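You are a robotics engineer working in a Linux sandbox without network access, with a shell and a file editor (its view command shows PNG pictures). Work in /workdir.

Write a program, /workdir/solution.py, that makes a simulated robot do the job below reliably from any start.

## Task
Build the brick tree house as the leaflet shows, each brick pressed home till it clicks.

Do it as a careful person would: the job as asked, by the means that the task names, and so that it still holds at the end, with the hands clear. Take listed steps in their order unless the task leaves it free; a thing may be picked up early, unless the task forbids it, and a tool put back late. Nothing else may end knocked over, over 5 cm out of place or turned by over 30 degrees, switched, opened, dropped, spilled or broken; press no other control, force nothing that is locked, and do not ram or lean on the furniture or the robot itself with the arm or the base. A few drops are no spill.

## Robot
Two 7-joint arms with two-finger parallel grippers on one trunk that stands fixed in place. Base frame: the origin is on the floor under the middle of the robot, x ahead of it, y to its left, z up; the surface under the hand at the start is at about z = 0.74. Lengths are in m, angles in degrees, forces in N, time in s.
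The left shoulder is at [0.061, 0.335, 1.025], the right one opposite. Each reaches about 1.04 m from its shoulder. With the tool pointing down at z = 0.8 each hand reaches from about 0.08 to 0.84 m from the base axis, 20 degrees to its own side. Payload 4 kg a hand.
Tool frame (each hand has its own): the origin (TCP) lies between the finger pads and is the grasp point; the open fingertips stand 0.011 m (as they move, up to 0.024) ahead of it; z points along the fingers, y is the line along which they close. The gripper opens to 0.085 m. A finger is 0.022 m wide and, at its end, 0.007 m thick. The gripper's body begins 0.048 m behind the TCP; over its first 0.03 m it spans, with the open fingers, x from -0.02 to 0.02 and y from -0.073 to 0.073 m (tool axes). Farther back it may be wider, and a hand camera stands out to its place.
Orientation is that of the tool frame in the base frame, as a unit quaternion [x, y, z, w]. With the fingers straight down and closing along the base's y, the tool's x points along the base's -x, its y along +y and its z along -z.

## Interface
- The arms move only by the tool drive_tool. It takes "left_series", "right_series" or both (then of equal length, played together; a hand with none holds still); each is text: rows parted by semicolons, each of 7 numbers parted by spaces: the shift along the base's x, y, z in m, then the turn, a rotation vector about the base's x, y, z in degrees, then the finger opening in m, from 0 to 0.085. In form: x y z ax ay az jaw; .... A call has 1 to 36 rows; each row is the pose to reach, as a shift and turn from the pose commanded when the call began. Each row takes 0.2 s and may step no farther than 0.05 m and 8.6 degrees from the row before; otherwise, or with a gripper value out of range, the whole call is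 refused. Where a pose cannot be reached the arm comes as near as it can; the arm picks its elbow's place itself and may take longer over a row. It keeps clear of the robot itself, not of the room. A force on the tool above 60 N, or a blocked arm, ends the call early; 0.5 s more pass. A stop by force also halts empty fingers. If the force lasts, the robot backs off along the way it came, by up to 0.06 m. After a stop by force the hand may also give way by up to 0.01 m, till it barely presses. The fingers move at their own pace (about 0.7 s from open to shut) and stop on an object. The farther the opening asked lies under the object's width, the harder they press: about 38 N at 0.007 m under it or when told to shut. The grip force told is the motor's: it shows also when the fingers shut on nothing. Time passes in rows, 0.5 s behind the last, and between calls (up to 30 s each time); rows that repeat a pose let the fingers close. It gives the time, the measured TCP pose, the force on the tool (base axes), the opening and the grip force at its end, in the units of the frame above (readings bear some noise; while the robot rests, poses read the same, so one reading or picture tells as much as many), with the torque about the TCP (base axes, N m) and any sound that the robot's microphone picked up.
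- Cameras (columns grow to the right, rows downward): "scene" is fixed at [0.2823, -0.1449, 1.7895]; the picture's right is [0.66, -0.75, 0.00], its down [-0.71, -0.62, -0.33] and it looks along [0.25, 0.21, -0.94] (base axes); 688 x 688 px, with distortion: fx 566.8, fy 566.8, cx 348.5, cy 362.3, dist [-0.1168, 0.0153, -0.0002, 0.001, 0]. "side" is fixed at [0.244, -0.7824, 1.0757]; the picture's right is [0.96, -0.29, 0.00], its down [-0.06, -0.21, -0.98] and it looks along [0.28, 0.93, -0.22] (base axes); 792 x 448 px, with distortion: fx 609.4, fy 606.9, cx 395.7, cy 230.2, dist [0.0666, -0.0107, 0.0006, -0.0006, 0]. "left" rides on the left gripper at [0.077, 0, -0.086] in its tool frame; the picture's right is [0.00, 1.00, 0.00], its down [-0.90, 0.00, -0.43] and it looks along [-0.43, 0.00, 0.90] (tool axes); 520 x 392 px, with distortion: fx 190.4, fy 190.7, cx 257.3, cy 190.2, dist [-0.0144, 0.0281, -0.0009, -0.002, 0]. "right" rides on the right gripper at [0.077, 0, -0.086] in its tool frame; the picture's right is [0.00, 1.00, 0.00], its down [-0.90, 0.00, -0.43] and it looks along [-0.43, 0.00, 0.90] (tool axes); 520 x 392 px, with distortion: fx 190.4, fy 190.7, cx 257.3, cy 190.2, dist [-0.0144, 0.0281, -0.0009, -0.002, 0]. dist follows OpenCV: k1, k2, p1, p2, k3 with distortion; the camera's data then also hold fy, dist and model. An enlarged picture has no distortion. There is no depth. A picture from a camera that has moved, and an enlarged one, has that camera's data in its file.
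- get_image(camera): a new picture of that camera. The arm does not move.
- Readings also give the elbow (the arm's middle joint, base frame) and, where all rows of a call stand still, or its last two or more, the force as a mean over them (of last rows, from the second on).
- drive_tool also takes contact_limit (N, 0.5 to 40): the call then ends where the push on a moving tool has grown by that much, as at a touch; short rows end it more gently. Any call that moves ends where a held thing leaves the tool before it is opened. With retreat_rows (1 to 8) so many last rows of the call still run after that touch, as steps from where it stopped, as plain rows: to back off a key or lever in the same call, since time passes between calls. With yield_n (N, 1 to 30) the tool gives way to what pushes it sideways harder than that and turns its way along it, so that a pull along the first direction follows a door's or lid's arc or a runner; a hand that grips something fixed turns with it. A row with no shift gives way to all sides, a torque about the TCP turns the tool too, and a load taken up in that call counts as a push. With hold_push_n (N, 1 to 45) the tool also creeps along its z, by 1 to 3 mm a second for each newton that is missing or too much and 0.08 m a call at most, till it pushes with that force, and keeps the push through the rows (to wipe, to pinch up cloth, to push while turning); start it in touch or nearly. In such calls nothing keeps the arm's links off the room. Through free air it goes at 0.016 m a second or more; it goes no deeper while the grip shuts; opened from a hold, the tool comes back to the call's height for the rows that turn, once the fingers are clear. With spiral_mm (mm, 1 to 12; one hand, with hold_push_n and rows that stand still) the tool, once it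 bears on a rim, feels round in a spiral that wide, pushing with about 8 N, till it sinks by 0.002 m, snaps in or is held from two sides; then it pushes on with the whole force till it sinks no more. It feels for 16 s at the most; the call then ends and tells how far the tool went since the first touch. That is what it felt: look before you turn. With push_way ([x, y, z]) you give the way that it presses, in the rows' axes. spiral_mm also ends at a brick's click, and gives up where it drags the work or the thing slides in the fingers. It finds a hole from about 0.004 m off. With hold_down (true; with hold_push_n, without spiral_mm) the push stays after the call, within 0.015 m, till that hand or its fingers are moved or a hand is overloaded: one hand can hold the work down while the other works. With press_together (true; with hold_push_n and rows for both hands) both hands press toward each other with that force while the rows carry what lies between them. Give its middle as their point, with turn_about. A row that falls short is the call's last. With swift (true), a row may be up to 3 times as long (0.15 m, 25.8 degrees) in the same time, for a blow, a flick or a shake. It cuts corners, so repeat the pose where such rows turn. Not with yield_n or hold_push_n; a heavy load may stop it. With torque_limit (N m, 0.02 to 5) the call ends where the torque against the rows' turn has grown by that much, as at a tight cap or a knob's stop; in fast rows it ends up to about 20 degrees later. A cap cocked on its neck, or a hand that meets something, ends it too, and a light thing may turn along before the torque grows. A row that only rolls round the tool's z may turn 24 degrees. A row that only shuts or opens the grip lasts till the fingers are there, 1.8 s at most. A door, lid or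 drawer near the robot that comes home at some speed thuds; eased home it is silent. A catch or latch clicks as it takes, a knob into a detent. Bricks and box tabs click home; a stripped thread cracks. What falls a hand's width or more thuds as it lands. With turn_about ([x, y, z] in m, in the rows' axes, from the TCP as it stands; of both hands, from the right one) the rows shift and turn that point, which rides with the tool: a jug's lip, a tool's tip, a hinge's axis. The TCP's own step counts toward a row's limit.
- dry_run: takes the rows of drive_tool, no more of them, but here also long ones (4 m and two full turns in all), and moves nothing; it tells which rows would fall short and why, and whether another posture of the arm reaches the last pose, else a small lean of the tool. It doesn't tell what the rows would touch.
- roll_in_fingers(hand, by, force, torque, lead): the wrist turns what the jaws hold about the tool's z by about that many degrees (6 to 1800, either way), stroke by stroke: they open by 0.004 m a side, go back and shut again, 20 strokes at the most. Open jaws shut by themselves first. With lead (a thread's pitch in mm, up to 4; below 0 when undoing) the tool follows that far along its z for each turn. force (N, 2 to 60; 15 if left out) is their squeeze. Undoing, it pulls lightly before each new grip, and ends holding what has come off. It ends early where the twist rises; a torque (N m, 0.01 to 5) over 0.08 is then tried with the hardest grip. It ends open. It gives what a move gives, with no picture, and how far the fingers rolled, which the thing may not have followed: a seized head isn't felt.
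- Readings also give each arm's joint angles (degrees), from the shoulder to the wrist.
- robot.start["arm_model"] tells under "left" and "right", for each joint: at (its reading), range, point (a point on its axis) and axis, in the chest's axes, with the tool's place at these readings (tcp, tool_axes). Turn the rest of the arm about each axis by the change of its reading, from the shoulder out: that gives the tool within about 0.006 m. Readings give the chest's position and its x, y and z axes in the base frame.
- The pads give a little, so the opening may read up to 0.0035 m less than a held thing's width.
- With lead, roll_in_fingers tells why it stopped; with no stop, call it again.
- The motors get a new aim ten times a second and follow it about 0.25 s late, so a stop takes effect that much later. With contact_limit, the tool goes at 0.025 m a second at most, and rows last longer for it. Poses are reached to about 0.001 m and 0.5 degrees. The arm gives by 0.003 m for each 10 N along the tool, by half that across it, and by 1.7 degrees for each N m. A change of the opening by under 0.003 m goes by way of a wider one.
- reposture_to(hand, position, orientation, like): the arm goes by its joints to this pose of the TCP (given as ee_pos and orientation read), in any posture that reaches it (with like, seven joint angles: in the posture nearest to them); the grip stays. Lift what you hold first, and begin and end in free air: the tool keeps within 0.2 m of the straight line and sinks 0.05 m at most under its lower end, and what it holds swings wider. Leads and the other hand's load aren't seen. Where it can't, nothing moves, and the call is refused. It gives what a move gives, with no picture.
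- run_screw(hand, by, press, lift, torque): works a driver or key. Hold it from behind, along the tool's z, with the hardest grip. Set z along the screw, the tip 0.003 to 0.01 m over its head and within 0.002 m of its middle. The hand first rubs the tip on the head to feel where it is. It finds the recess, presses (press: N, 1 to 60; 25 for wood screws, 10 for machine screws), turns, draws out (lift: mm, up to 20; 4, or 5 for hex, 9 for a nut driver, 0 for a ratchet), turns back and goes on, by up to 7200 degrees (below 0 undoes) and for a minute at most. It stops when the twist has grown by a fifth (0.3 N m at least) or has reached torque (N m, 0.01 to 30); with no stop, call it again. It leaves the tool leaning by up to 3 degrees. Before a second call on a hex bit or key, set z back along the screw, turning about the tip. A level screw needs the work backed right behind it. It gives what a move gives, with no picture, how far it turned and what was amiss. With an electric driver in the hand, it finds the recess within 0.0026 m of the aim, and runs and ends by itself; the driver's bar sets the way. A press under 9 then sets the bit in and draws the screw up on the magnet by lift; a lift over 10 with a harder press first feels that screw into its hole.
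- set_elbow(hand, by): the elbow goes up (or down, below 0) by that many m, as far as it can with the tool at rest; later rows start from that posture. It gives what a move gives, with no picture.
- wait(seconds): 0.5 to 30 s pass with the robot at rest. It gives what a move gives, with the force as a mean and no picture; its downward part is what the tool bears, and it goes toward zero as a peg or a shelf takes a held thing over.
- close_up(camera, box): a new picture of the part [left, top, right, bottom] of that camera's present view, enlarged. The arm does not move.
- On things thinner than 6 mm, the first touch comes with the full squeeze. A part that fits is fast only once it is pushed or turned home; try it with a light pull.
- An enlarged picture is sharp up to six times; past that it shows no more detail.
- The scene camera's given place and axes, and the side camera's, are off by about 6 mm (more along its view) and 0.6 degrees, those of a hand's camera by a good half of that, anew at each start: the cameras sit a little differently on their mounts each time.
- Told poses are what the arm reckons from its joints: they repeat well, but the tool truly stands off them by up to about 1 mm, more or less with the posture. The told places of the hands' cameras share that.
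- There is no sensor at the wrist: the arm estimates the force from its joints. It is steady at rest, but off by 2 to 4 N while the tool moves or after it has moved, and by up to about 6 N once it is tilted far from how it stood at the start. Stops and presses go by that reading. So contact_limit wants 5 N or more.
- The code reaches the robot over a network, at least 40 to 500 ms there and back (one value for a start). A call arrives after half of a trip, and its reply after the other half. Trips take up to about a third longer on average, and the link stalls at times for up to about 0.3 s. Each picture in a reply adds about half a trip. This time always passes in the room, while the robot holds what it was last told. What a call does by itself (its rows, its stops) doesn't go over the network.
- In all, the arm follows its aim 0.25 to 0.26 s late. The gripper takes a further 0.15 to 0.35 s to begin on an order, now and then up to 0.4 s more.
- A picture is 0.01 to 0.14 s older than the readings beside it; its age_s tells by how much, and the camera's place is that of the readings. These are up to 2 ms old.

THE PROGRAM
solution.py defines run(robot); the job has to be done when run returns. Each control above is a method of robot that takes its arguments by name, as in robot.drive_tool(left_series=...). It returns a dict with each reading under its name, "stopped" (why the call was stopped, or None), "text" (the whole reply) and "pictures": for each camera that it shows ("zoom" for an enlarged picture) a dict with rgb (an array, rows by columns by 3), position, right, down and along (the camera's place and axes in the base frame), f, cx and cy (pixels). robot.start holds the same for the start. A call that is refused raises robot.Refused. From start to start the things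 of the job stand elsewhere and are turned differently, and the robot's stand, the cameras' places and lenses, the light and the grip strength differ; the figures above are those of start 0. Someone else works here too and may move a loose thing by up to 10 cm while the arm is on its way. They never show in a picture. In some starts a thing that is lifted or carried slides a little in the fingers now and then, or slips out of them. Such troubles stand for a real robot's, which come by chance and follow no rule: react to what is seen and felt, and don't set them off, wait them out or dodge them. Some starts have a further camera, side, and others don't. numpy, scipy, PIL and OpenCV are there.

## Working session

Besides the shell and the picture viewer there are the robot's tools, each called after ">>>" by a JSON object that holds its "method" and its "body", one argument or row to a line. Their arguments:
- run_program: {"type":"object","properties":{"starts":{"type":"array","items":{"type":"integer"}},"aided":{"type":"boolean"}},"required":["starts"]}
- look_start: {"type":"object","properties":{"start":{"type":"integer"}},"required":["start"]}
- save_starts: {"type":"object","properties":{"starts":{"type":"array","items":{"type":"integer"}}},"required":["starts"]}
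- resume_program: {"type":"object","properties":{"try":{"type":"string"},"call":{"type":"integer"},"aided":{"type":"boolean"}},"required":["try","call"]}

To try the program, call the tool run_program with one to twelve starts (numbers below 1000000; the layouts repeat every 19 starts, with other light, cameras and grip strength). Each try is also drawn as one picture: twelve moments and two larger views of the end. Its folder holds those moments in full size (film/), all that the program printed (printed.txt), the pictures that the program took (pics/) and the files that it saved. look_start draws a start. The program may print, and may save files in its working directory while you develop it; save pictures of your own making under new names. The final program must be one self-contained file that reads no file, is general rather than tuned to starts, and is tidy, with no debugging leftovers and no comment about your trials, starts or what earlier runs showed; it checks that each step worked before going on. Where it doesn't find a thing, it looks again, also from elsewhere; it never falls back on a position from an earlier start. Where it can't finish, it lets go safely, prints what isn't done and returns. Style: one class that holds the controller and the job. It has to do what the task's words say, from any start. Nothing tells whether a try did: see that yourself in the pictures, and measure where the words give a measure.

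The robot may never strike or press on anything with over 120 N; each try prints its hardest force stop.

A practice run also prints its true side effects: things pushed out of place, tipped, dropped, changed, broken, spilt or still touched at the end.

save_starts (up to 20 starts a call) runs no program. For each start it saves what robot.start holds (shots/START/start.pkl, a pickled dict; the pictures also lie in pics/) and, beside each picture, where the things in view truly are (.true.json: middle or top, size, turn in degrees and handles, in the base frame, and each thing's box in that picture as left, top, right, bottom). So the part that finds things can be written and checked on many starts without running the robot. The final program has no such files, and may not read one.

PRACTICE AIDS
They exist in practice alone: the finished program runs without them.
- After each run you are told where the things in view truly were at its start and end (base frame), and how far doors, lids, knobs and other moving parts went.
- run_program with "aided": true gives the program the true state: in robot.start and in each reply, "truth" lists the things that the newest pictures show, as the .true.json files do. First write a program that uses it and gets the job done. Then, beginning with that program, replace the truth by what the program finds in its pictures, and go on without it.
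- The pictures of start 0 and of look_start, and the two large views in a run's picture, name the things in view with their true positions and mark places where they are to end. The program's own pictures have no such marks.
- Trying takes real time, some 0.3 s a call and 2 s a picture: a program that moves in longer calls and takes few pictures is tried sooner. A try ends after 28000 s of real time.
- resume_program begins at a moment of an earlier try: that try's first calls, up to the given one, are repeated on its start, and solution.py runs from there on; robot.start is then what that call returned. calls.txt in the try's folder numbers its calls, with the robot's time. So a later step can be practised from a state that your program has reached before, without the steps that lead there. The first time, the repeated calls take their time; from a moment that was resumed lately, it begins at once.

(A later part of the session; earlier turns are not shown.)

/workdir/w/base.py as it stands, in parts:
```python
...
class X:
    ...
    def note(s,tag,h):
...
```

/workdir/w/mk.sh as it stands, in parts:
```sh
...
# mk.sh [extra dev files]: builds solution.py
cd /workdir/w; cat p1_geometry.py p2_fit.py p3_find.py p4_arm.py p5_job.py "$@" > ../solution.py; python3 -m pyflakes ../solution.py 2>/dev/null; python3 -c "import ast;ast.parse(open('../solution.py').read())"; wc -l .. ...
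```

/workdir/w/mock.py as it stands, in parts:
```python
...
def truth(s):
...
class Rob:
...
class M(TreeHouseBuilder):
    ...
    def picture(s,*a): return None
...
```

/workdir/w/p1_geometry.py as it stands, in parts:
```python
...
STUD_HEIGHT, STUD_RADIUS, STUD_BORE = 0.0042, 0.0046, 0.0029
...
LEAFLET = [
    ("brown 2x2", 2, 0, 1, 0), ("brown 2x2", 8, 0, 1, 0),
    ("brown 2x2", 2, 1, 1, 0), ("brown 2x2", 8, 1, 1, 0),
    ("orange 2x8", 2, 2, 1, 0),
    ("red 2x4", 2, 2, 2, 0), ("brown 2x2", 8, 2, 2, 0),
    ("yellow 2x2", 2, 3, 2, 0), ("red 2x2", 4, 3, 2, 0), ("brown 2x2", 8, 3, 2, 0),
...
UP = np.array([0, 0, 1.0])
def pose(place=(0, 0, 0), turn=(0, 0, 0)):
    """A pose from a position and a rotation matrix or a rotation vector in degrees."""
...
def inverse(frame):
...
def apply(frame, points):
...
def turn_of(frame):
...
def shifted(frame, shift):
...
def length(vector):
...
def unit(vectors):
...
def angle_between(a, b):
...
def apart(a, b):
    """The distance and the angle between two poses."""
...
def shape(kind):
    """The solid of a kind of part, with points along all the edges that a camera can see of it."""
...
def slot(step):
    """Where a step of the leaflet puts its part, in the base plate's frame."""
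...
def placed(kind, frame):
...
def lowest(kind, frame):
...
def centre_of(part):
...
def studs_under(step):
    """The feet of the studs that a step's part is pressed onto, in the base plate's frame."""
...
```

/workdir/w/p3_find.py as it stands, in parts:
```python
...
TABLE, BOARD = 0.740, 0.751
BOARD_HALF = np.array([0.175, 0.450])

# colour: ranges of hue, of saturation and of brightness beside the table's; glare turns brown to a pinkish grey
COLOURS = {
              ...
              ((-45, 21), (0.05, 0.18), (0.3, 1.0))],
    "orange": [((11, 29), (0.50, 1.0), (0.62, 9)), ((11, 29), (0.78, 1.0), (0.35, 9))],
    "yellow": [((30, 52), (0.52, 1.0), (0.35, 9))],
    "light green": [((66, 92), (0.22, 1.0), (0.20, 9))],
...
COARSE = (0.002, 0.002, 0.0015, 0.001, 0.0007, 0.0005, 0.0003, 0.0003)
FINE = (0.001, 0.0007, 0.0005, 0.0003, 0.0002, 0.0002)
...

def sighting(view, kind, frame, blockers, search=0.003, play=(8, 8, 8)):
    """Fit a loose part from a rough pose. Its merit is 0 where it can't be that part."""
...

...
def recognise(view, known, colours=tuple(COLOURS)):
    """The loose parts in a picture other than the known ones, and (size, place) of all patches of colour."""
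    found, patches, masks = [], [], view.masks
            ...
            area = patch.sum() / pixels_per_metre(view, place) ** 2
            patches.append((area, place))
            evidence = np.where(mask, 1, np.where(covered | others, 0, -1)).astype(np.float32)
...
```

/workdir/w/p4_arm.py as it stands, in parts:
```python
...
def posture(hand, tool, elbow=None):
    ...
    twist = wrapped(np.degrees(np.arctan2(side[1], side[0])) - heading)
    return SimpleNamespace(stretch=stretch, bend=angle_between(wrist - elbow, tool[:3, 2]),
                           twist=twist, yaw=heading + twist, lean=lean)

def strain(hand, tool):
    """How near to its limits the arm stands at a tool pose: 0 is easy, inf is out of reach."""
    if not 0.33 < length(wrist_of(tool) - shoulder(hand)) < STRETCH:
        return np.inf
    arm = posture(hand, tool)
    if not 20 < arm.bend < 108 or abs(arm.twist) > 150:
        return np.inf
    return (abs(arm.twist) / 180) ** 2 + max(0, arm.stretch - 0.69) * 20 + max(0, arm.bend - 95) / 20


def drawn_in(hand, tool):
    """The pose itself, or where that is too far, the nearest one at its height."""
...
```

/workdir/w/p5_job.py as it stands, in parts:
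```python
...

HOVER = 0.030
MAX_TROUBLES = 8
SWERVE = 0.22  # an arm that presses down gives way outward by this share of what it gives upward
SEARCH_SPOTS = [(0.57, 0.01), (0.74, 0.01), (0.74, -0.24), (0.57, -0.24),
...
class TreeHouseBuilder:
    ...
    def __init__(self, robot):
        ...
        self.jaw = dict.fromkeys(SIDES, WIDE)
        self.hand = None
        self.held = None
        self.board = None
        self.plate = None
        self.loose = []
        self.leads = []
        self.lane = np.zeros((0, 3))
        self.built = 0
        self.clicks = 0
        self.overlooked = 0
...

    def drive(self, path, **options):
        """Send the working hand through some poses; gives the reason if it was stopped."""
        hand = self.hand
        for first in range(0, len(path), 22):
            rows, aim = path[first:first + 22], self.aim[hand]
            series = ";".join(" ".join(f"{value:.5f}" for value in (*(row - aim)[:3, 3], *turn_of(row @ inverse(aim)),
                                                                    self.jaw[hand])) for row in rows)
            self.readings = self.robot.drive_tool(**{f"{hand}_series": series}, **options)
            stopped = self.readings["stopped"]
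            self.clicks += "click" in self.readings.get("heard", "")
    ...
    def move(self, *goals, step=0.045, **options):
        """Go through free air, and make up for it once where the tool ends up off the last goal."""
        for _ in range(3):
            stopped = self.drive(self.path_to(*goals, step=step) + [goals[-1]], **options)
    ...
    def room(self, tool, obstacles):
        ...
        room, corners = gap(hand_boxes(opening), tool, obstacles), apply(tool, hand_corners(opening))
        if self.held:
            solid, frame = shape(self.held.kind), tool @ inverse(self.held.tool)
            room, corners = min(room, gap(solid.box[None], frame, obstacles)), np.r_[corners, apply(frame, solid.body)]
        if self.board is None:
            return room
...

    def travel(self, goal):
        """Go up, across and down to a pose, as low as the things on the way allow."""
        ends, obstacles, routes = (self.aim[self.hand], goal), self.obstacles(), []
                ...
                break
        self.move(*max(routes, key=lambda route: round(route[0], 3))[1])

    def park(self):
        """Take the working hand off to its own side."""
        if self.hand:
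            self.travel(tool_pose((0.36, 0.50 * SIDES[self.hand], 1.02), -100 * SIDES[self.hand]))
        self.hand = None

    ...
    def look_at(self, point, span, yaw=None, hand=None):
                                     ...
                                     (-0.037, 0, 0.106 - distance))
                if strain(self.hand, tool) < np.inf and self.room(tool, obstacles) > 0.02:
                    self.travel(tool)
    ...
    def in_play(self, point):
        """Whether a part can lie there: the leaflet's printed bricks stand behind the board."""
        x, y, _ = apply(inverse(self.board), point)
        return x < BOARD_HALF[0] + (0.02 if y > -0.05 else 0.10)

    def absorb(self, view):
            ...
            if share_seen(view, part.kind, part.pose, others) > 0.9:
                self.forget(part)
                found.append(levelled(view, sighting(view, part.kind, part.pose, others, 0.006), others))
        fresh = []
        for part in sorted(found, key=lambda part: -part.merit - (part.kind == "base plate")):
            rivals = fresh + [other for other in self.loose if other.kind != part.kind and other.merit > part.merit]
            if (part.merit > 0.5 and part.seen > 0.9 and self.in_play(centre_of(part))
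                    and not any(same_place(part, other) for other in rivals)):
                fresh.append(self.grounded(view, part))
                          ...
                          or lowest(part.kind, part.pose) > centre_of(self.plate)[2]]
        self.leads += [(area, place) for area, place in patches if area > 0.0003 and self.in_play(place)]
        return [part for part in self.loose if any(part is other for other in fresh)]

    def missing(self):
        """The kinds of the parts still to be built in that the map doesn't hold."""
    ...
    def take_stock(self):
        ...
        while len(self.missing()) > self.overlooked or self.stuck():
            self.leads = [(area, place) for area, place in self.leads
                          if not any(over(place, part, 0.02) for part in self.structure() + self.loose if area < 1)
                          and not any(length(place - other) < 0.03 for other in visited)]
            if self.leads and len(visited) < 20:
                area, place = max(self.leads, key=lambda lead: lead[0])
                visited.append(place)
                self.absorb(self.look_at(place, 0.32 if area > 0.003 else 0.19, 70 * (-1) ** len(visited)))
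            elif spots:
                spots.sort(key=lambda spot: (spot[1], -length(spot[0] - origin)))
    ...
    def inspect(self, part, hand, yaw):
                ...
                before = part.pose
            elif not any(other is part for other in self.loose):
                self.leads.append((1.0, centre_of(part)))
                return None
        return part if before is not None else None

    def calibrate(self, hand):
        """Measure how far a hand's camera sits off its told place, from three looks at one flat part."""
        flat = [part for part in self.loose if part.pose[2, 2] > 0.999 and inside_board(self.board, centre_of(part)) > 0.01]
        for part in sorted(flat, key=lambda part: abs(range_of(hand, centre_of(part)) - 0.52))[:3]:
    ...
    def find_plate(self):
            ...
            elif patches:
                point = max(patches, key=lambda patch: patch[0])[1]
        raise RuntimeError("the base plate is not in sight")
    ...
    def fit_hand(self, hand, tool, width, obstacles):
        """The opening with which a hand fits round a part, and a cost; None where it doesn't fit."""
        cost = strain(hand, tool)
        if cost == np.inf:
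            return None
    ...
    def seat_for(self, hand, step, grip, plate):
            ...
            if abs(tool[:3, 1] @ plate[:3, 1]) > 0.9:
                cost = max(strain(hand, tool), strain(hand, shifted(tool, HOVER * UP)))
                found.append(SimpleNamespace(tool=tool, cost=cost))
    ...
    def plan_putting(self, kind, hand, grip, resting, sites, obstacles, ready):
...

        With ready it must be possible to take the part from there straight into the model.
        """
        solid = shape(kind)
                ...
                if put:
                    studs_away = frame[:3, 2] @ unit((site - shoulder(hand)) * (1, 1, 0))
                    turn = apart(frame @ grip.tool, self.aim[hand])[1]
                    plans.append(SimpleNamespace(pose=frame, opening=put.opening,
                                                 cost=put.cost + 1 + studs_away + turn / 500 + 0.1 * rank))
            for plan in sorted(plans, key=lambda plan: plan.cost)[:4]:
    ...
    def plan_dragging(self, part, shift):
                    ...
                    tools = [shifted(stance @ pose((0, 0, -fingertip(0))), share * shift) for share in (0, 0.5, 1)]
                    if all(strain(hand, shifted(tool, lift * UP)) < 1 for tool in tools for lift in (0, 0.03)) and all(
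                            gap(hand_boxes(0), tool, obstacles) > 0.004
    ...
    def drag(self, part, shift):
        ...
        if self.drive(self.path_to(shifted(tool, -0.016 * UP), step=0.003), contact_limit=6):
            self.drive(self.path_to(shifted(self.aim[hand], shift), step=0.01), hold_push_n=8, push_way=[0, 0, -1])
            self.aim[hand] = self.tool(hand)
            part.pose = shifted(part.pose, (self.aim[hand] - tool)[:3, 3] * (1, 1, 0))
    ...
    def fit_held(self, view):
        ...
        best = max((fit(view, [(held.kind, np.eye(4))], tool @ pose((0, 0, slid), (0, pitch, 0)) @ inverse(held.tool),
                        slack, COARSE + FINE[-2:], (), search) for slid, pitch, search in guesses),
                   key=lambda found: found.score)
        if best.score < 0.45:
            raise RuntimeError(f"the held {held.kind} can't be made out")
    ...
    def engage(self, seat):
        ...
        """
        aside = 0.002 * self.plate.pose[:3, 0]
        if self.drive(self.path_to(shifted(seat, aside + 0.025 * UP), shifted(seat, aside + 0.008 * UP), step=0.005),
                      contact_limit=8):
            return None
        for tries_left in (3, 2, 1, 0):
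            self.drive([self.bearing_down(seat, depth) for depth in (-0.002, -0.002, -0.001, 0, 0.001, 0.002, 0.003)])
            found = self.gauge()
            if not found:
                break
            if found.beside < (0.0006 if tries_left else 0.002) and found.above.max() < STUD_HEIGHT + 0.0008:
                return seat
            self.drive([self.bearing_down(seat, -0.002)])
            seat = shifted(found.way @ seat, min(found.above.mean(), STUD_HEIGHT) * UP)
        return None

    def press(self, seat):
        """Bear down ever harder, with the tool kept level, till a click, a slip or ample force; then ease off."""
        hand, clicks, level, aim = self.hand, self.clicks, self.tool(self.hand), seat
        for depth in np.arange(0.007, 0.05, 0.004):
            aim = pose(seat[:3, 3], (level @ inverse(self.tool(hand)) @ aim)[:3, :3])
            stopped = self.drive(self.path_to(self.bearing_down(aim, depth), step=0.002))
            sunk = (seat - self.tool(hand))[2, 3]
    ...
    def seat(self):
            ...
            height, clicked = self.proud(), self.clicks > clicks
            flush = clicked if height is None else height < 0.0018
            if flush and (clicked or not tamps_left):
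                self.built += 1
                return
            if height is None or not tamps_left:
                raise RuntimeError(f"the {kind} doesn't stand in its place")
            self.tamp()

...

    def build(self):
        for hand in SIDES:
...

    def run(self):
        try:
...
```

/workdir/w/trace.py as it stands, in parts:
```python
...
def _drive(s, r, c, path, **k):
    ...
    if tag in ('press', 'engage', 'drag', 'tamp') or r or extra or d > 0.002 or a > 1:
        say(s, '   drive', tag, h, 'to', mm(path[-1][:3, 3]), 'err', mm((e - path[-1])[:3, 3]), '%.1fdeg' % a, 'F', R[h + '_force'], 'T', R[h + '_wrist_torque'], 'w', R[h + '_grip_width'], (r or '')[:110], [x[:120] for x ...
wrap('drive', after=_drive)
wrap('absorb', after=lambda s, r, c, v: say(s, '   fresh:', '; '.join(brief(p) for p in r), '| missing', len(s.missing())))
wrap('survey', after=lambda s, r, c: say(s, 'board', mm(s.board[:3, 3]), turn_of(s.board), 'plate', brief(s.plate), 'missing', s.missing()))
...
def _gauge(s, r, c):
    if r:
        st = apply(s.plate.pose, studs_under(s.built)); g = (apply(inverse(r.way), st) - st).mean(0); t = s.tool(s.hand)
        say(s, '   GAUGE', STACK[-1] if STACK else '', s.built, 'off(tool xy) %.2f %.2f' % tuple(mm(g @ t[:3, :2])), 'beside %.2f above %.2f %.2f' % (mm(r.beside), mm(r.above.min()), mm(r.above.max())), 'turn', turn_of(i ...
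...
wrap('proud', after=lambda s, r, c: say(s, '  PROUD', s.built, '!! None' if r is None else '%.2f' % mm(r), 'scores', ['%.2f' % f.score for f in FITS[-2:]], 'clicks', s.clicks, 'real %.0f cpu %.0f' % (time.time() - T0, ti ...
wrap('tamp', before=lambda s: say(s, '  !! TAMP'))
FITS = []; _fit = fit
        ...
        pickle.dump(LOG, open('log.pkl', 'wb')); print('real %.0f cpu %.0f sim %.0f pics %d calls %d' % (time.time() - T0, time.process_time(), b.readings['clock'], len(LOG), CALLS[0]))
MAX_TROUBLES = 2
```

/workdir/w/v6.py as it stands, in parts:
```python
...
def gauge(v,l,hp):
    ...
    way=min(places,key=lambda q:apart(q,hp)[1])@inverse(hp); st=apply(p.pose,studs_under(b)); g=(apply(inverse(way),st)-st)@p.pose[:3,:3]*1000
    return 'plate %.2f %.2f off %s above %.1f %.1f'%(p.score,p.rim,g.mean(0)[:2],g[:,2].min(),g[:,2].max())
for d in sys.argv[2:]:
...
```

```bash
cd /workdir/w; mkdir -p bak; cp p*.py bak/; python3 - <<'P'
import re
def sub(f,a,b,n=1):
    t=open(f).read(); assert t.count(a)==n,(f,a,t.count(a)); open(f,'w').write(t.replace(a,b))
f='p3_find.py'
sub(f,'''# colour: ranges of hue, of saturation and of brightness beside the table's; glare turns brown to a pinkish grey''','''# colour: ranges of hue, of saturation and of brightness beside the table's; the later ones are for glare''')
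sub(f,'''((11, 29), (0.78, 1.0), (0.35, 9))],''','''((11, 29), (0.78, 1.0), (0.35, 9)),
               ((6, 22), (0.22, 0.5), (0.95, 9))],''')
sub(f,'''"yellow": [((30, 52), (0.52, 1.0), (0.35, 9))],''','''"yellow": [((30, 52), (0.52, 1.0), (0.35, 9)), ((26, 45), (0.32, 0.52), (0.85, 9))],''')
sub(f,'''and (size, place) of all patches of colour."""''','''and all patches of colour."""''')
sub(f,'''patches.append((area, place))''','''patches.append(SimpleNamespace(colour=colour, area=area, place=place))''')
sub(f,'''def sighting(view''','''def share_coloured(view, part):
    """How much of a part's outline is filled with its colour."""
    solid = shape(part.kind)
    inside = paint(view, apply(part.pose, solid.outline))
    return view.masks[solid.colour][inside].sum() / max(inside.sum(), 1)


def sighting(view''')
f='p4_arm.py'
sub(f,'''    return SimpleNamespace(stretch=stretch, bend=angle_between(wrist - elbow, tool[:3, 2]),
                           twist=twist, yaw=heading + twist, lean=lean)''','''    stoop = np.cross(unit(wrist - elbow), tool[:3, 2]) @ unit(np.cross(UP, wrist - shoulder(hand)))
    return SimpleNamespace(stretch=stretch, bend=angle_between(wrist - elbow, tool[:3, 2]), stoop=stoop,
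                           twist=twist, yaw=heading + twist, lean=lean)''')
sub(f,'''    """How near to its limits the arm stands at a tool pose: 0 is easy, inf is out of reach."""''','''    """How near to its limits the arm stands at a tool pose: 0 is easy, inf is out of reach.

    The hand must stoop from the forearm's line: a straight wrist would have to spin round.
    """''')
sub(f,'''    if not 20 < arm.bend < 108 or abs(arm.twist) > 150:
        return np.inf
    return (abs(arm.twist) / 180) ** 2 + max(0, arm.stretch - 0.69) * 20 + max(0, arm.bend - 95) / 20''','''    if arm.stoop < 0.33 or arm.bend > 108 or abs(arm.twist) > 150:
        return np.inf
    return (abs(arm.twist) / 180) ** 2 + np.maximum(0, (20 * (arm.stretch - 0.69), (arm.bend - 95) / 20, 0.55 - arm.stoop)).sum()''')
sub(f,'''def drawn_in(''','''def rest_pose(hand):
    return tool_pose((0.36, 0.50 * SIDES[hand], 1.02), -100 * SIDES[hand])


def drawn_in(''')

f='p5_job.py'
sub(f,'''        self.hand = None
        self.held = None
        self.board''','''        self.hand = None
        self.goal = None
        self.mishaps = []
        self.held = None
        self.board''')
sub(f,'''    def drive(self, path, **options):
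        """Send the working hand through some poses; gives the reason if it was stopped."""
        hand = self.hand
        for first in range(0, len(path), 22):
            rows, aim = path[first:first + 22], self.aim[hand]
            series = ";".join(" ".join(f"{value:.5f}" for value in (*(row - aim)[:3, 3], *turn_of(row @ inverse(aim)),
                                                                    self.jaw[hand])) for row in rows)
            self.readings = self.robot.drive_tool(**{f"{hand}_series": series}, **options)
''','''    def series(self, path):
        """Some poses of the working hand, as the argument of drive_tool or dry_run."""
        aim = self.aim[self.hand]
        rows = [(*(tool - aim)[:3, 3], *turn_of(tool @ inverse(aim)), self.jaw[self.hand]) for tool in path]
        return {f"{self.hand}_series": ";".join(" ".join(f"{value:.5f}" for value in row) for row in rows)}

    def drive(self, path, **options):
        """Send the working hand through some poses; gives the reason if it was stopped."""
        hand = self.hand
        for first in range(0, len(path), 22):
            rows = path[first:first + 22]
            self.readings = self.robot.drive_tool(**self.series(rows), **options)
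''')
sub(f,'''        """Go through free air, and make up for it once where the tool ends up off the last goal."""
''','''        """Go through free air, and make up for it where the tool ends up off the last goal."""
        self.goal = goals[-1]
''')
sub(f,'''    def travel(self, goal):
        """Go up, across and down to a pose, as low as the things on the way allow."""''','''    def route(self, goal):
        """The way up, across and down to a pose, as low as the things on the way allow."""''')
sub(f,'''        self.move(*max(routes, key=lambda route: round(route[0], 3))[1])

    def park(self):
        """Take the working hand off to its own side."""
        if self.hand:
            self.travel(tool_pose((0.36, 0.50 * SIDES[self.hand], 1.02), -100 * SIDES[self.hand]))
''','''        return max(routes, key=lambda route: round(route[0], 3))[1]

    def arrives(self, goals):
        """Whether the arm, as it stands, would get to the last of some poses."""
        path = self.path_to(*goals)
        path = path[::-1][::1 + len(path) // 37][::-1]
        return f" {len(path)} (row" not in self.robot.dry_run(**self.series(path))["text"]

    def unwind(self):
        """Lift the hand and take the arm to its rest by its joints, in a posture like its first."""
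        hand, rest = self.hand, rest_pose(self.hand)
        self.drive(self.path_to(drawn_in(hand, shifted(self.aim[hand], (rest - self.aim[hand])[2, 3] * UP))))
        self.readings = self.robot.reposture_to(hand=hand, position=rest[:3, 3].tolist(),
                                                orientation=Rotation.from_matrix(rest[:3, :3]).as_quat().tolist(),
                                                like=self.robot.start[f"{hand}_joint angles"])
        self.aim[hand] = self.tool(hand)

    def travel(self, goal):
        """Go to a pose round the things in the way."""
        self.goal, goals = goal, self.route(goal)
        if not self.arrives(goals):
            self.unwind()
            goals = self.route(goal)
            if not self.arrives(goals):
                raise RuntimeError(f"the {self.hand} hand wouldn't get there")
        self.move(*goals)

    def effort(self, hand, tool):
        """The cost of a tool pose: the arm's strain, and more where something has gone wrong before."""
        return strain(hand, tool) + 2 * sum(side == hand and np.less(apart(tool, goal), (0.06, 25)).all()
                                            for side, goal in self.mishaps)

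    def park(self):
        """Take the working hand off to its own side."""
        if self.hand:
            self.travel(rest_pose(self.hand))
''')
sub(f,'''                if strain(self.hand, tool) < np.inf and self.room''','''                if self.effort(self.hand, tool) < 2 and self.room''')
sub(f,'''        """Whether a part can lie there: the leaflet's printed bricks stand behind the board."""
        x, y, _ = apply(inverse(self.board), point)
        return x < BOARD_HALF[0] + (0.02 if y > -0.05 else 0.10)
''','''        """Whether a part can lie there: on or near the board, but not on the leaflet that stands behind it."""
        x, y, _ = apply(inverse(self.board), point)
        return inside_board(self.board, point) > -0.12 and (y < -0.05 or x < BOARD_HALF[0] + 0.02)
''')
sub(f,'''                self.forget(part)
                found.append(levelled(view, sighting(view, part.kind, part.pose, others, 0.006), others))
''','''                found.append(levelled(view, sighting(view, part.kind, part.pose, others, 0.006), others))
                part.merit -= 0.05
                if part.merit < 0.4 or share_coloured(view, part) < 0.4:
                    self.forget(part)
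''')
sub(f,'''            if (part.merit > 0.5 and part.seen > 0.9 and self.in_play(centre_of(part))
''','''            afloat = lowest(part.kind, part.pose) > BOARD + 0.02
            if (part.merit > 0.5 + 0.12 * afloat and part.seen > 0.9 and self.in_play(centre_of(part))
''')
sub(f,'''        self.leads += [(area, place) for area, place in patches if area > 0.0003 and self.in_play(place)]
''','''        self.leads += [patch for patch in patches if 0.0003 < patch.area < 0.03 and self.in_play(patch.place)]
''')
sub(f,'''    def missing(self):''','''    def note_lost(self, kind, place):
        """Have the next search begin at the place where a part went missing."""
        self.leads.append(SimpleNamespace(colour=shape(kind).colour, area=np.inf, place=np.r_[place[:2], BOARD]))

    def missing(self):''')
sub(f,'''            self.leads = [(area, place) for area, place in self.leads
                          if not any(over(place, part, 0.02) for part in self.structure() + self.loose if area < 1)
                          and not any(length(place - other) < 0.03 for other in visited)]
            if self.leads and len(visited) < 20:
                area, place = max(self.leads, key=lambda lead: lead[0])
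                visited.append(place)
                self.absorb(self.look_at(place, 0.32 if area > 0.003 else 0.19, 70 * (-1) ** len(visited)))
''','''            colours = {shape(kind).colour for kind in self.missing()}
            leads = [lead for lead in self.leads if lead.colour in colours
                     and not any(length(lead.place - other) < 0.03 for other in visited)
                     and (lead.area == np.inf or not any(over(lead.place, part, 0.015) for part in self.loose))]
            if leads and len(visited) < 16:
                lead = max(leads, key=lambda lead: (inside_board(self.board, lead.place) > -0.04, lead.area))
                visited.append(lead.place)
                self.absorb(self.look_at(lead.place, 0.32 if lead.area > 0.005 else 0.19, 70 * (-1) ** len(visited)))
''')
sub(f,'''            elif not any(other is part for other in self.loose):
                self.leads.append((1.0, centre_of(part)))
                return None
        return part if before is not None else None
''','''            elif not any(other is part for other in self.loose):
                break
        else:
            if before is not None:
                return part
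        self.forget(part)
        return self.note_lost(part.kind, centre_of(part))
''')
sub(f,'''                point = max(patches, key=lambda patch: patch[0])[1]''','''                point = max(patches, key=lambda patch: patch.area).place''')
sub(f,'''        cost = strain(hand, tool)
        if cost == np.inf:''','''        cost = self.effort(hand, tool)
        if cost == np.inf:''')
sub(f,'''cost = max(strain(hand, tool), strain(hand, shifted(tool, HOVER * UP)))''','''cost = max(self.effort(hand, tool), strain(hand, shifted(tool, HOVER * UP)))''')
sub(f,'''if all(strain(hand, shifted(tool, lift * UP)) < 1 for''','''if all(self.effort(hand, shifted(tool, lift * UP)) < 1 for''')
sub(f,'''            self.drive(self.path_to(shifted(self.aim[hand], shift), step=0.01), hold_push_n=8, push_way=[0, 0, -1])
''','''            self.drive([self.aim[hand]] * 8 + self.path_to(shifted(self.aim[hand], shift), step=0.01),
                       hold_push_n=8, push_way=[0, 0, -1])
''')
sub(f,'''        for first in range(0, len(path), 22):
            rows = path[first:first + 22]
''','''        for first in range(0, len(path), 22):
            rows = path[first:first + 22]
''')
sub(f,'''                        slack, COARSE + FINE[-2:], (), search) for slid, pitch, search in guesses),
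                   key=lambda found: found.score)
''','''                        slack, COARSE + FINE[-2:], solids_of(self.structure()), search) for slid, pitch, search in guesses),
                   key=lambda found: found.score - 10 * apart(found.pose, tool @ inverse(held.tool))[0])
''')
t=open(f).read()
a=t.index("        for tries_left in (3, 2, 1, 0):"); b=t.index("    def press(")
t=t[:a]+'''        for tries_left in (3, 2, 1, 0):
            self.drive(self.path_to(self.bearing_down(seat, -0.002))
                       + [self.bearing_down(seat, depth) for depth in (-0.002, -0.001, 0, 0.001, 0.002, 0.003)])
            height, found = self.tool(hand)[2, 3], self.gauge()
            resting = height > self.aim[hand][2, 3] + 0.0007
            if not found or found.beside > 0.005 or length(turn_of(found.way)) > 5:
                return seat if resting and not found else None
            above = np.clip(found.above.mean(), LEAD_IN, STUD_HEIGHT if resting else 0.008)
            allowed = 0.002 if not tries_left else 0.001 if found.above.max() < LEAD_IN else 0.0006
            if resting and found.beside < allowed:
                return pose((*seat[:2, 3], height - above), seat[:3, :3])
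            self.drive([shifted(self.aim[hand], (height + 0.003 - self.aim[hand][2, 3]) * UP)])
            seat = found.way @ seat
            seat[2, 3] = height - above
        return None

'''+t[b:]
open(f,'w').write(t)
sub(f,'''        aside = 0.002 * self.plate.pose[:3, 0]
''','''        hand, aside = self.hand, 0.002 * self.plate.pose[:3, 0]
''')
sub(f,'''HOVER = 0.030
''','''HOVER = 0.030
LEAD_IN = 0.0033  # a part that has found its studs rests so far above its place till it is pressed
''')
sub(f,'''            flush = clicked if height is None else height < 0.0018
            if flush and (clicked or not tamps_left):
                self.built += 1
                return
            if height is None or not tamps_left:
                raise RuntimeError(f"the {kind} doesn't stand in its place")
''','''            flush = height is not None and height < (0.0027 if clicked else 0.0018)
            if clicked and (flush or height is None) or not tamps_left and (clicked or flush):
                self.built += 1
                return
            if height is None or not tamps_left:
                self.loose.append(placed(kind, shifted(self.plate.pose @ slot(self.built), STUD_HEIGHT * UP)))
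                raise RuntimeError(f"the {kind} doesn't stand in its place")
''')
sub(f,'''        if self.held:
            self.leads.append((1.0, np.r_[self.aim[self.hand][:2, 3], BOARD]))
        return self.release(self.held.width + 0.016 if self.held else self.jaw[self.hand])
''','''        if self.held:
            self.note_lost(self.held.kind, self.aim[self.hand][:3, 3])
        return self.release(self.held.width + 0.016 if self.held else self.jaw[self.hand])
''')
t=open(f).read()
a=t.index("    def build(self):"); b=t.index("    def run(self):")
t=t[:a]+'''    def persist(self, action, done):
        """Repeat an action till something is done; after a trouble, first free the hand."""
        troubles, shaken = 0, False
        for _ in range(30):
            try:
                if shaken and self.hand:
                    self.free_hand()
                shaken = False
                action()
            except (RuntimeError, self.robot.Refused) as trouble:
                print(f"Trying again: {trouble}.")
                self.mishaps.append((self.hand, self.goal))
                troubles, shaken = troubles + 1, True
            if done() or troubles > MAX_TROUBLES:
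                break
        self.mishaps = []
        if not done():
            raise LookupError("the next step won't succeed")

    def prepare(self):
        for hand in SIDES:
            self.use(hand)
        self.survey()
        for hand in SIDES:
            self.calibrate(hand)
        self.take_stock()
        self.find_plate()
        self.ready = True

    def build(self):
        self.persist(self.prepare, lambda: self.ready)
        for step in range(len(LEAFLET)):
            self.persist(self.advance, lambda: self.built > step)

'''+t[b:]
open(f,'w').write(t)
sub(f,'''        self.built = 0
''','''        self.ready = False
        self.built = 0
''')
P
cat mock.py | head -80
```

```text
"""Planner on the true layouts, without physics or pictures."""
from dev import *
import numpy as np
g=load('p1_geometry','p2_fit','p3_find','p4_arm','p5_job'); globals().update(g)
np.set_printoptions(precision=1,suppress=True,linewidth=200)
def truth(s):
    T={}
    for f in glob.glob(f'/workdir/shots/{s}/pics/*.true.json'):
        j=json.load(open(f)); j=j if isinstance(j,list) else j.get('things',j)
        for t in j: T[(t['name'],tuple(t['centre']))]=t
    P=[]
    for t in T.values():
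        k=NAMES[t['name']]; so=shape(k); R=pose(turn=(0,0,t['yaw']))
        if t['tilt']>60: R=pose(turn=(0,0,t['yaw']))@pose(turn=(90,0,0))
        elif t['tilt']: R=pose(turn=(0,t['tilt']*(1 if t['centre'][0]>0.66 else -1),0))@R
        F=shifted(R,np.array(t['centre'])-apply(R,so.box.mean(0))); z=0.751 if t['foot_top_z'][0]>0.746 else 0.740
        P.append(placed(k,shifted(F,(z-lowest(k,F))*UP)))
    return P
class Rob:
    Refused=ValueError
    def __init__(s,n): s.start=pickle.load(open(f'/workdir/shots/{n}/start.pkl','rb'))
class M(TreeHouseBuilder):
    def tool(s,h): return s.aim[h] if hasattr(s,'aim') else super().tool(h)
    def path_to(s,*goals,step=0.045): return path_through(s.hand,[s.aim[s.hand],*goals],step)
    def drive(s,path,**k):
        for p in path:
            if length(wrist_of(p)-shoulder(s.hand))>0.729: s.note.append('FAR%.0f'%(1000*length(wrist_of(p)-shoulder(s.hand)))); break
        s.rows+=len(path)+3; s.aim[s.hand]=path[-1]; s.readings[s.hand+'_grip_width']=s.held.width if s.held else s.jaw[s.hand]
        if k.get('contact_limit')==6: s.aim[s.hand]=shifted(path[-1],0.016*UP); return 'touch'
    def picture(s,*a): return None
    def inspect(s,p,h,yaw): s.look_at(centre_of(p),0.15,yaw,h); return p
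    def find_plate(s):
        s.look_at(centre_of(s.plate),0.3)
        if inside_board(s.board,centre_of(s.plate))>0: s.plate.pose=pose((*s.plate.pose[:2,3],BOARD),(0,0,np.degrees(np.arctan2(s.plate.pose[1,0],s.plate.pose[0,0]))))
    def survey(s): pass
    def calibrate(s,h): pass
    def take(s,p):
        s.note.append(('' if not p.put else 'mv:')+p.hand[0]+'%.0f'%angle_between((p.part.pose@p.grip.tool)[:3,2],-UP)+('(%s %.1f)'%(p.part.kind,p.cost) if p.cost>5 else '')); super().take(p)
    def drag(s,p,sh): s.note.append('DRAG %s %s'%(p.kind,sh[:2]*1000)); super().drag(p,sh)
    def seat(s):
        seat=s.seat_for(s.hand,s.built,s.held,s.plate.pose); s.travel(shifted(seat.tool,HOVER*UP)); s.aim[s.hand]=seat.tool; s.release(0.046); s.built+=1
if __name__=='__main__':
  for n in map(int,sys.argv[1:]):
    P=truth(n); m=M(Rob(n)); m.note=[]; m.rows=0; m.plate=[p for p in P if p.kind=='base plate'][0]; m.loose=[p for p in P if p is not m.plate]
    ys=[centre_of(p)[1] for p in P]; by={0:.03,1:.15,2:.16,3:.198,4:.25,5:.25,6:.198,7:.155,8:.144,9:.102,10:.15,11:.055,12:.15,13:.2,14:.146,15:.036,16:.215,17:.028,18:.178}[n]
    m.board=pose((0.661,by,BOARD)); t=time.time(); m.run(); print(n,'%.0fs'%(time.time()-t),'rows',m.rows,' '.join(m.note))
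```

```bash
cd /workdir/w; python3 - <<'P'
t=open('mock.py').read()
t=t.replace("    def picture(s,*a): return None\n","    def picture(s,*a): return None\n    def arrives(s,goals):\n        lo=min(posture(s.hand,p).stoop for p in s.path_to(*goals))\n        if lo<0.3: s.note.append('STOOP%.2f'%lo)\n        return True\n")
open('mock.py','w').write(t)
t=open('trace.py').read()
t=t.replace("wrap('tamp',","wrap('unwind', before=lambda s: say(s, '  !! UNWIND', s.robot.last['text'][:200], s.readings[s.hand + '_joint angles']))\nwrap('tamp',")
t=t.replace("MAX_TROUBLES = 2","MAX_TROUBLES = 4")
t=t.replace("st = apply(s.plate.pose, studs_under(s.built)); g = (apply(inverse(r.way), st) - st).mean(0); t = s.tool(s.hand)","st = apply(s.plate.pose, studs_under(s.built)); g = (apply(inverse(r.way), st) - st).mean(0) * (1, 1, 0); t = s.tool(s.hand)")
t=t.replace("w', R[h + '_grip_width'], (r","w', R[h + '_grip_width'], 'J', np.round(R[h + '_joint angles']).astype(int).tolist() if a > 3 else '', (r")
t=t.replace("wrap('drive', after=_drive)","wrap('drive', after=_drive)\nwrap('free_hand', before=lambda s: say(s, '  FREE', s.held and s.held.kind, s.readings[s.hand + '_grip_width'], mm(s.tool(s.hand)[:3, 3]), s.readings['stopped'], s.readings.get('heard')))")
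open('trace.py','w').write(t)
P
(python3 mock.py 0 1 2 3 4 5 6 7 8 9 > mk1.txt 2>&1 & python3 mock.py 10 11 12 13 14 15 16 17 18 > mk2.txt 2>&1; wait); cat mk1.txt mk2.txt | grep -v '^The tree'
```

```text
0 4s rows 1090 r0 l0 l0 l0 l0 r15 l7 l0 l0 l15 l0 l22 l7 r0 r0
1 28s rows 1411 DRAG base plate [46. -2.] l0 l0 l0 l7 mv:r0 l0 l13 l15 l0 mv:r15 l0 mv:r0 l0 l0 mv:r0 l0 l7 l0 l0
2 12s rows 1264 DRAG base plate [93. -6.] l0 l0 l0 l0 r0 r0 r7 l0 l14 r19 l0 l8 l0 mv:l23(light green 2x4 5.5) l0 l0
Stopped: the next step won't succeed. Not built in: brown 2x2, blue slope, blue slope, green 2x6, light green 2x4, green 2x2.
3 13s rows 2189 l0 l0 l7 l8 l15 l15 l15 l0 l14 mv:l0(brown 2x2 20.3) mv:l0(brown 2x2 20.2) mv:l0(brown 2x2 20.2) mv:l0(brown 2x2 20.2) mv:l0(brown 2x2 20.2) mv:l0(brown 2x2 20.2) mv:l0(brown 2x2 20.2) mv:l0(brown 2x2 20.2) mv:l0(brown 2x2 20.2) mv:l0(brown 2x2 20.2) mv:l0(brown 2x2 20.2) mv:l0(brown 2x2 20.2) mv:l0(brown 2x2 20.2) mv:l0(brown 2x2 20.2) mv:l0(brown 2x2 20.2) mv:l0(brown 2x2 20.2) mv:l0(brown 2x2 20.2) mv:l0(brown 2x2 20.2) mv:l0(brown 2x2 20.2) mv:l0(brown 2x2 20.2) mv:l0(brown 2x2 20.2) mv:l0(brown 2x2 20.2) mv:l0(brown 2x2 20.2) mv:l0(brown 2x2 20.2) mv:l0(brown 2x2 20.2) mv:l0(brown 2x2 20.2) mv:l0(brown 2x2 20.2) mv:l0(brown 2x2 20.2) mv:l0(brown 2x2 20.2) mv:l0(brown 2x2 20.2)
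4 14s rows 1246 mv:l0 DRAG base plate [70.  6.] l0 l0 l0 l7 l7 l0 l7 l0 l0 l15 l0 l0 l0 mv:r15 l0 mv:r8 l0
5 19s rows 1292 mv:l0 DRAG base plate [-78. -21.] l0 l0 l0 l0 l0 l0 l15 l0 l0 mv:r17 l0 l0 l0 l0 l7 mv:r15 l0
6 8s rows 1180 l0 l0 l0 l0 mv:r8 l0 l0 l0 l0 l15 mv:l16 l0 l8 mv:l15 l0 l0 l7 l0
7 36s rows 1503 l0 l0 l0 l0 mv:l23 l0 mv:r0 l0 l15 l0 l14 mv:r0 l0 mv:l14 l0 mv:l15 l0 l0 mv:r0 l0 l0
8 29s rows 1389 l0 l8 l0 r7 l8 mv:r0 l0 r18 mv:r15 l0 l7 l15 l0 mv:r7 l0 l0 l15 l8
9 20s rows 1352 mv:l0 mv:l0 mv:l0 DRAG base plate [ 97.4 -28. ] l0 l0 l0 l0 r7 l0 l0 l0 l0 l7 r0 l15 l0 l0 l0
10 4s rows 1290 DRAG base plate [50. -5.] l0 l0 l0 l0 r8 l0 l0 l0 r7 r15 l0 l7 DRAG green 2x6 [-118.  131.] l0 r8 l8
11 14s rows 1199 mv:l0 mv:l0 DRAG base plate [-107.   20.] l0 l0 l0 l0 r15 l8 l0 l0 l8 l0 l0 r15 l7 l0 l0
12 18s rows 1481 mv:l8 mv:l0 DRAG base plate [-226.4    6. ] l0 l0 l0 l0 r0 r8 r18 l0 r0 l0 l0 r0 mv:l30 l0 l0 r0
13 3s rows 1141 l0 l0 l0 l0 r7(orange 2x8 6.7) r0 l0 l0 r7 r20 l7 l19 l0 r15 l7
14 2s rows 1061 DRAG base plate [61. -2.] l0 l0 l0 l0 l15 l0 l7 l0 r0 r7 r0 l7 l0 l8 l0
15 14s rows 1413 DRAG base plate [61.  2.] l0 l0 l8 l8 r0 mv:r15 l0 r8 r22 r7 mv:r22 l0 l0 r0 l8 r0 l0
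16 24s rows 1259 l0 l0 l0 l0 mv:l23 l0 r15 l0 l0 l7 mv:l22 l0 l0 l0 l0 l0 mv:l4 l0
17 3s rows 1154 DRAG base plate [-127. -118.] l0 l0 l0 r0 r15 r0 r0 l0 r20 l7 l7 l23 l0 r0 r0
18 16s rows 1349 DRAG base plate [-61. -16.] l0 l0 l0 l0 mv:r8 l0 l0 l0 l0 l7 l8 l0 mv:r23 l0 l0 l0 mv:r15 l0
```

```bash
cd /workdir/w; cat > m2.py <<'P'
from mock import *
P=truth(3); m=M(Rob(3)); m.note=[]; m.rows=0; m.plate=placed('base plate',pose((0.6,0.1,BOARD),(0,0,90))); m.loose=[]; m.board=pose((0.661,0.198,BOARD)); m.hand='left'
k='brown 2x2'
for x in (0.51,0.56,0.62,0.68,0.74):
    out=[]
    for yaw in range(0,360,30):
        R=pose(turn=(0,0,yaw))@pose(turn=(0,90,0)); F=shifted(R,np.array((x,0.42,0))-apply(R,shape(k).centre)); F=shifted(F,(BOARD-lowest(k,F))*UP)
        p=placed(k,F); m.loose=[p]; t=time.time(); pl=m.plan_moving(p,True)
        out.append('%s%2.0f %4.1f'%(pl.hand[0],angle_between((F@pl.grip.tool)[:3,2],-UP),pl.cost) if pl else '   -    ')
    print(x,' | '.join(out))
P
time python3 m2.py
```

```text
0.51 l38  7.0 | l38  6.8 | l45  6.6 | l45  6.6 | l52  6.7 | l 0 20.6 | l 0 20.6 | r45  6.7 | l 0 20.7 | r45  6.6 | l45  6.6 | l38  6.8
0.56 l30  7.5 | l30  7.5 | l45  6.8 | l45  6.6 | l45  6.8 | l 0 20.6 | l 0 20.6 | r45  6.8 | l 0 20.7 | l45  6.6 | l45  6.6 | l38  7.0
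0.62 l 0 21.0 | l 0 21.0 | l30  7.5 | l45  6.6 | l45  6.7 | l 0 20.6 | l 0 20.6 | l 0 20.6 | r45  6.8 | l45  6.5 | l45  6.8 | l30  8.1
0.68 l 0 21.0 | l 0 21.1 | l 0 21.0 | l45  6.6 | l45  6.6 | l 0 20.6 | l 0 20.6 | l 0 20.6 | r52  7.2 | l45  6.5 | l30  7.7 | l 0 21.0
0.74 l 0 21.0 | l 0 21.1 | l 0 21.0 | l 0 20.8 | l45  6.5 | l30  8.1 | l 0 20.6 | l 0 20.6 | l38  6.9 | l45  6.6 | l 0 21.0 | l 0 21.1
real	0m22.624s
user	0m22.749s
sys	0m0.052s
```

```bash
cd /workdir/w; python3 - <<'P'
def sub(f,a,b,n=1):
    t=open(f).read(); assert t.count(a)==n,(f,a,t.count(a)); open(f,'w').write(t.replace(a,b))
f='p5_job.py'
sub(f,'''                    studs_away = frame[:3, 2] @ unit((site - shoulder(hand)) * (1, 1, 0))
''','''                    endwise = abs(frame[:3, 2] @ unit((site - shoulder(hand)) * (1, 1, 0)))
''')
sub(f,"cost=put.cost + 1 + studs_away + turn / 500","cost=put.cost + 2 * endwise + turn / 500")
sub(f,'''        With ready it must be possible to take the part from there straight into the model.
''','''        With ready it must be possible to take the part from there straight into the model. A part
        that lies on its side is easiest to tip up with its studs across the arm's way.
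''')
P
cat > m3.py <<'P'
from mock import *
rng=np.random.default_rng(int(sys.argv[1]))
TIPS={'side':(90,0,0),'side2':(-90,0,0),'end':(0,-90,0),'over':(0,180,0)}
for k,step in (('brown 2x2',0),('red 2x4',5),('blue slope',10),('green 2x6',12)):
  for name,tip in TIPS.items():
    if k=='brown 2x2' and name in('side2','end') or k!='blue slope' and name=='side2': continue
    for rep in range(2):
        m=M(Rob(3)); m.note=[]; m.rows=0; m.plate=placed('base plate',pose((0.6,0.1,BOARD),(0,0,90))); m.board=pose((0.661,0.198,BOARD)); m.hand='left'; m.built=step; m.overlooked=99
        if k=='blue slope' and name=='over': tip=(0,142,0)
        x,y=rng.uniform(0.5,0.8),rng.choice([rng.uniform(-0.22,-0.06),rng.uniform(0.26,0.6)])
        R=pose(turn=(0,0,rng.uniform(0,360)))@pose(turn=tip); F=shifted(R,np.array((x,y,0))-apply(R,shape(k).centre)); F=shifted(F,(BOARD-lowest(k,F))*UP)
        m.loose=[placed(k,F)]; t=time.time()
        try:
            for _ in range(6):
                m.advance()
                if m.built>step: break
        except Exception as e: m.note.append(repr(e))
        print(k,name,'%.2f %.2f'%(x,y),'OK' if m.built>step else 'FAIL','%.0fs'%(time.time()-t),' '.join(m.note).replace(k+' ',''),flush=True)
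P
(timeout 550 python3 m3.py 1 > mk1.txt 2>&1 & timeout 550 python3 m3.py 2 > mk2.txt 2>&1; wait); cat mk1.txt mk2.txt | cut -c1-200
```

```text
brown 2x2 side 0.65 0.31 OK 2s mv:l0(20.7) mv:l45(5.6) l0
brown 2x2 side 0.63 0.40 OK 1s mv:l45(5.4) l0
brown 2x2 over 0.51 0.44 OK 1s mv:l45(25.4) mv:l45(5.5) l0
brown 2x2 over 0.59 -0.15 OK 2s mv:r38(26.1) mv:r45(5.5) r0
red 2x4 side 0.56 -0.18 OK 1s mv:r45(6.5) r0
red 2x4 side 0.79 -0.07 OK 1s mv:l45(6.4) l0
red 2x4 end 0.58 -0.19 OK 3s mv:r0(20.7) mv:r45(5.4) r0
red 2x4 end 0.69 0.47 OK 0s mv:l30(7.0) l0
red 2x4 over 0.51 -0.14 OK 2s mv:l45(25.6) mv:l45(6.0) r0
red 2x4 over 0.76 -0.13 OK 2s mv:l38(25.5) mv:l45(6.0) r0
blue slope side 0.65 -0.14 OK 1s mv:l52(7.2) l0
blue slope side 0.70 -0.09 OK 1s mv:l52(7.3) r0
blue slope side2 0.56 0.55 OK 2s mv:l0(21.6) mv:l52(8.8) l0
blue slope side2 0.64 0.26 FAIL 15s mv:l0(21.7) mv:l0(21.5) mv:l0(21.5) mv:l0(21.5) mv:l0(21.5) mv:l0(21.5)
blue slope end 0.72 -0.09 OK 4s mv:r7(20.7) mv:r45(5.7) r0
blue slope end 0.74 -0.07 OK 4s mv:r7(21.1) mv:r45(5.7) r0
blue slope over 0.77 0.46 FAIL 1s DRAG [-67.4 -22.4] DRAG [0. 0.] DRAG [0. 0.] DRAG [0. 0.] DRAG [0. 0.] DRAG [0. 0.]
blue slope over 0.78 -0.09 FAIL 2s DRAG [-214.7   25.7] DRAG [0. 0.] DRAG [0. 0.] DRAG [0. 0.] DRAG [0. 0.] DRAG [0. 0.]
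green 2x6 side 0.57 0.33 OK 11s mv:r38(28.3) mv:l52(5.5) l0
green 2x6 side 0.75 0.39 OK 7s mv:l45(28.2) mv:l0(20.7) mv:l38(5.8) l0
green 2x6 end 0.71 0.39 OK 4s mv:l45(5.5) l0
green 2x6 end 0.63 -0.20 OK 1s mv:r30(6.6) l0
green 2x6 over 0.72 0.41 OK 5s mv:l30(26.1) mv:l45(5.7) l0
green 2x6 over 0.74 0.44 OK 4s mv:l45(25.4) mv:l45(5.5) l0
brown 2x2 side 0.58 -0.17 OK 1s mv:r45(5.5) r0
brown 2x2 side 0.72 -0.19 OK 2s mv:r0(20.8) mv:r45(5.4) r0
brown 2x2 over 0.70 0.31 OK 3s mv:r45(25.3) STOOP0.29 mv:r45(5.5) r0
brown 2x2 over 0.63 -0.12 OK 1s mv:l45(25.9) mv:l38(6.2) l0
red 2x4 side 0.62 0.38 OK 2s mv:l0(21.5) mv:l45(6.4) l0
red 2x4 side 0.73 0.57 OK 2s mv:l7(21.5) mv:l45(8.6) l0
red 2x4 end 0.71 0.30 OK 0s mv:l30(7.1) l0
red 2x4 end 0.70 -0.08 OK 3s mv:r0(20.9) mv:r52(5.4) r0
red 2x4 over 0.65 -0.13 OK 2s mv:r38(25.9) mv:r45(5.4) r0
red 2x4 over 0.68 -0.09 OK 2s mv:r37(26.2) mv:r52(5.4) r0
blue slope side 0.60 -0.14 OK 1s mv:r52(7.1) l0
blue slope side 0.71 -0.15 OK 3s mv:r0(21.8) mv:r52(7.1) r0
blue slope side2 0.62 -0.06 OK 3s mv:l0(21.4) mv:l52(7.1) l0
blue slope side2 0.56 0.32 FAIL 6s mv:l0(21.5) mv:l0(21.3) mv:l0(21.3) mv:l0(21.3) mv:l0(21.3) mv:l0(21.3)
blue slope end 0.53 -0.22 OK 0s mv:r30(7.7) r0
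blue slope end 0.65 -0.12 OK 1s mv:l30(7.2) r0
blue slope over 0.73 -0.13 FAIL 2s DRAG [-164.1   66.1] DRAG [ 0. -0.] DRAG [0. 0.] DRAG [0. 0.] DRAG [0. 0.] DRAG [0. 0.]
blue slope over 0.57 0.45 FAIL 1s DRAG [-7.   9.3] DRAG [0. 0.] DRAG [0. 0.] DRAG [0. 0.] DRAG [0. 0.] DRAG [0. 0.]
green 2x6 side 0.59 -0.07 OK 8s mv:r45(28.3) mv:l38(6.4) l0
green 2x6 side 0.50 -0.09 OK 7s mv:l52(28.3) mv:r38(6.1) l0
green 2x6 end 0.79 -0.15 OK 7s mv:r15(21.9) mv:r52(5.4) l0
green 2x6 end 0.61 -0.14 OK 6s mv:r0(20.7) mv:r45(5.5) l0
green 2x6 over 0.56 -0.15 OK 9s mv:r45(25.6) mv:r52(5.5) l0
green 2x6 over 0.77 0.28 OK 7s mv:l52(26.2) mv:l45(5.7) l0
```

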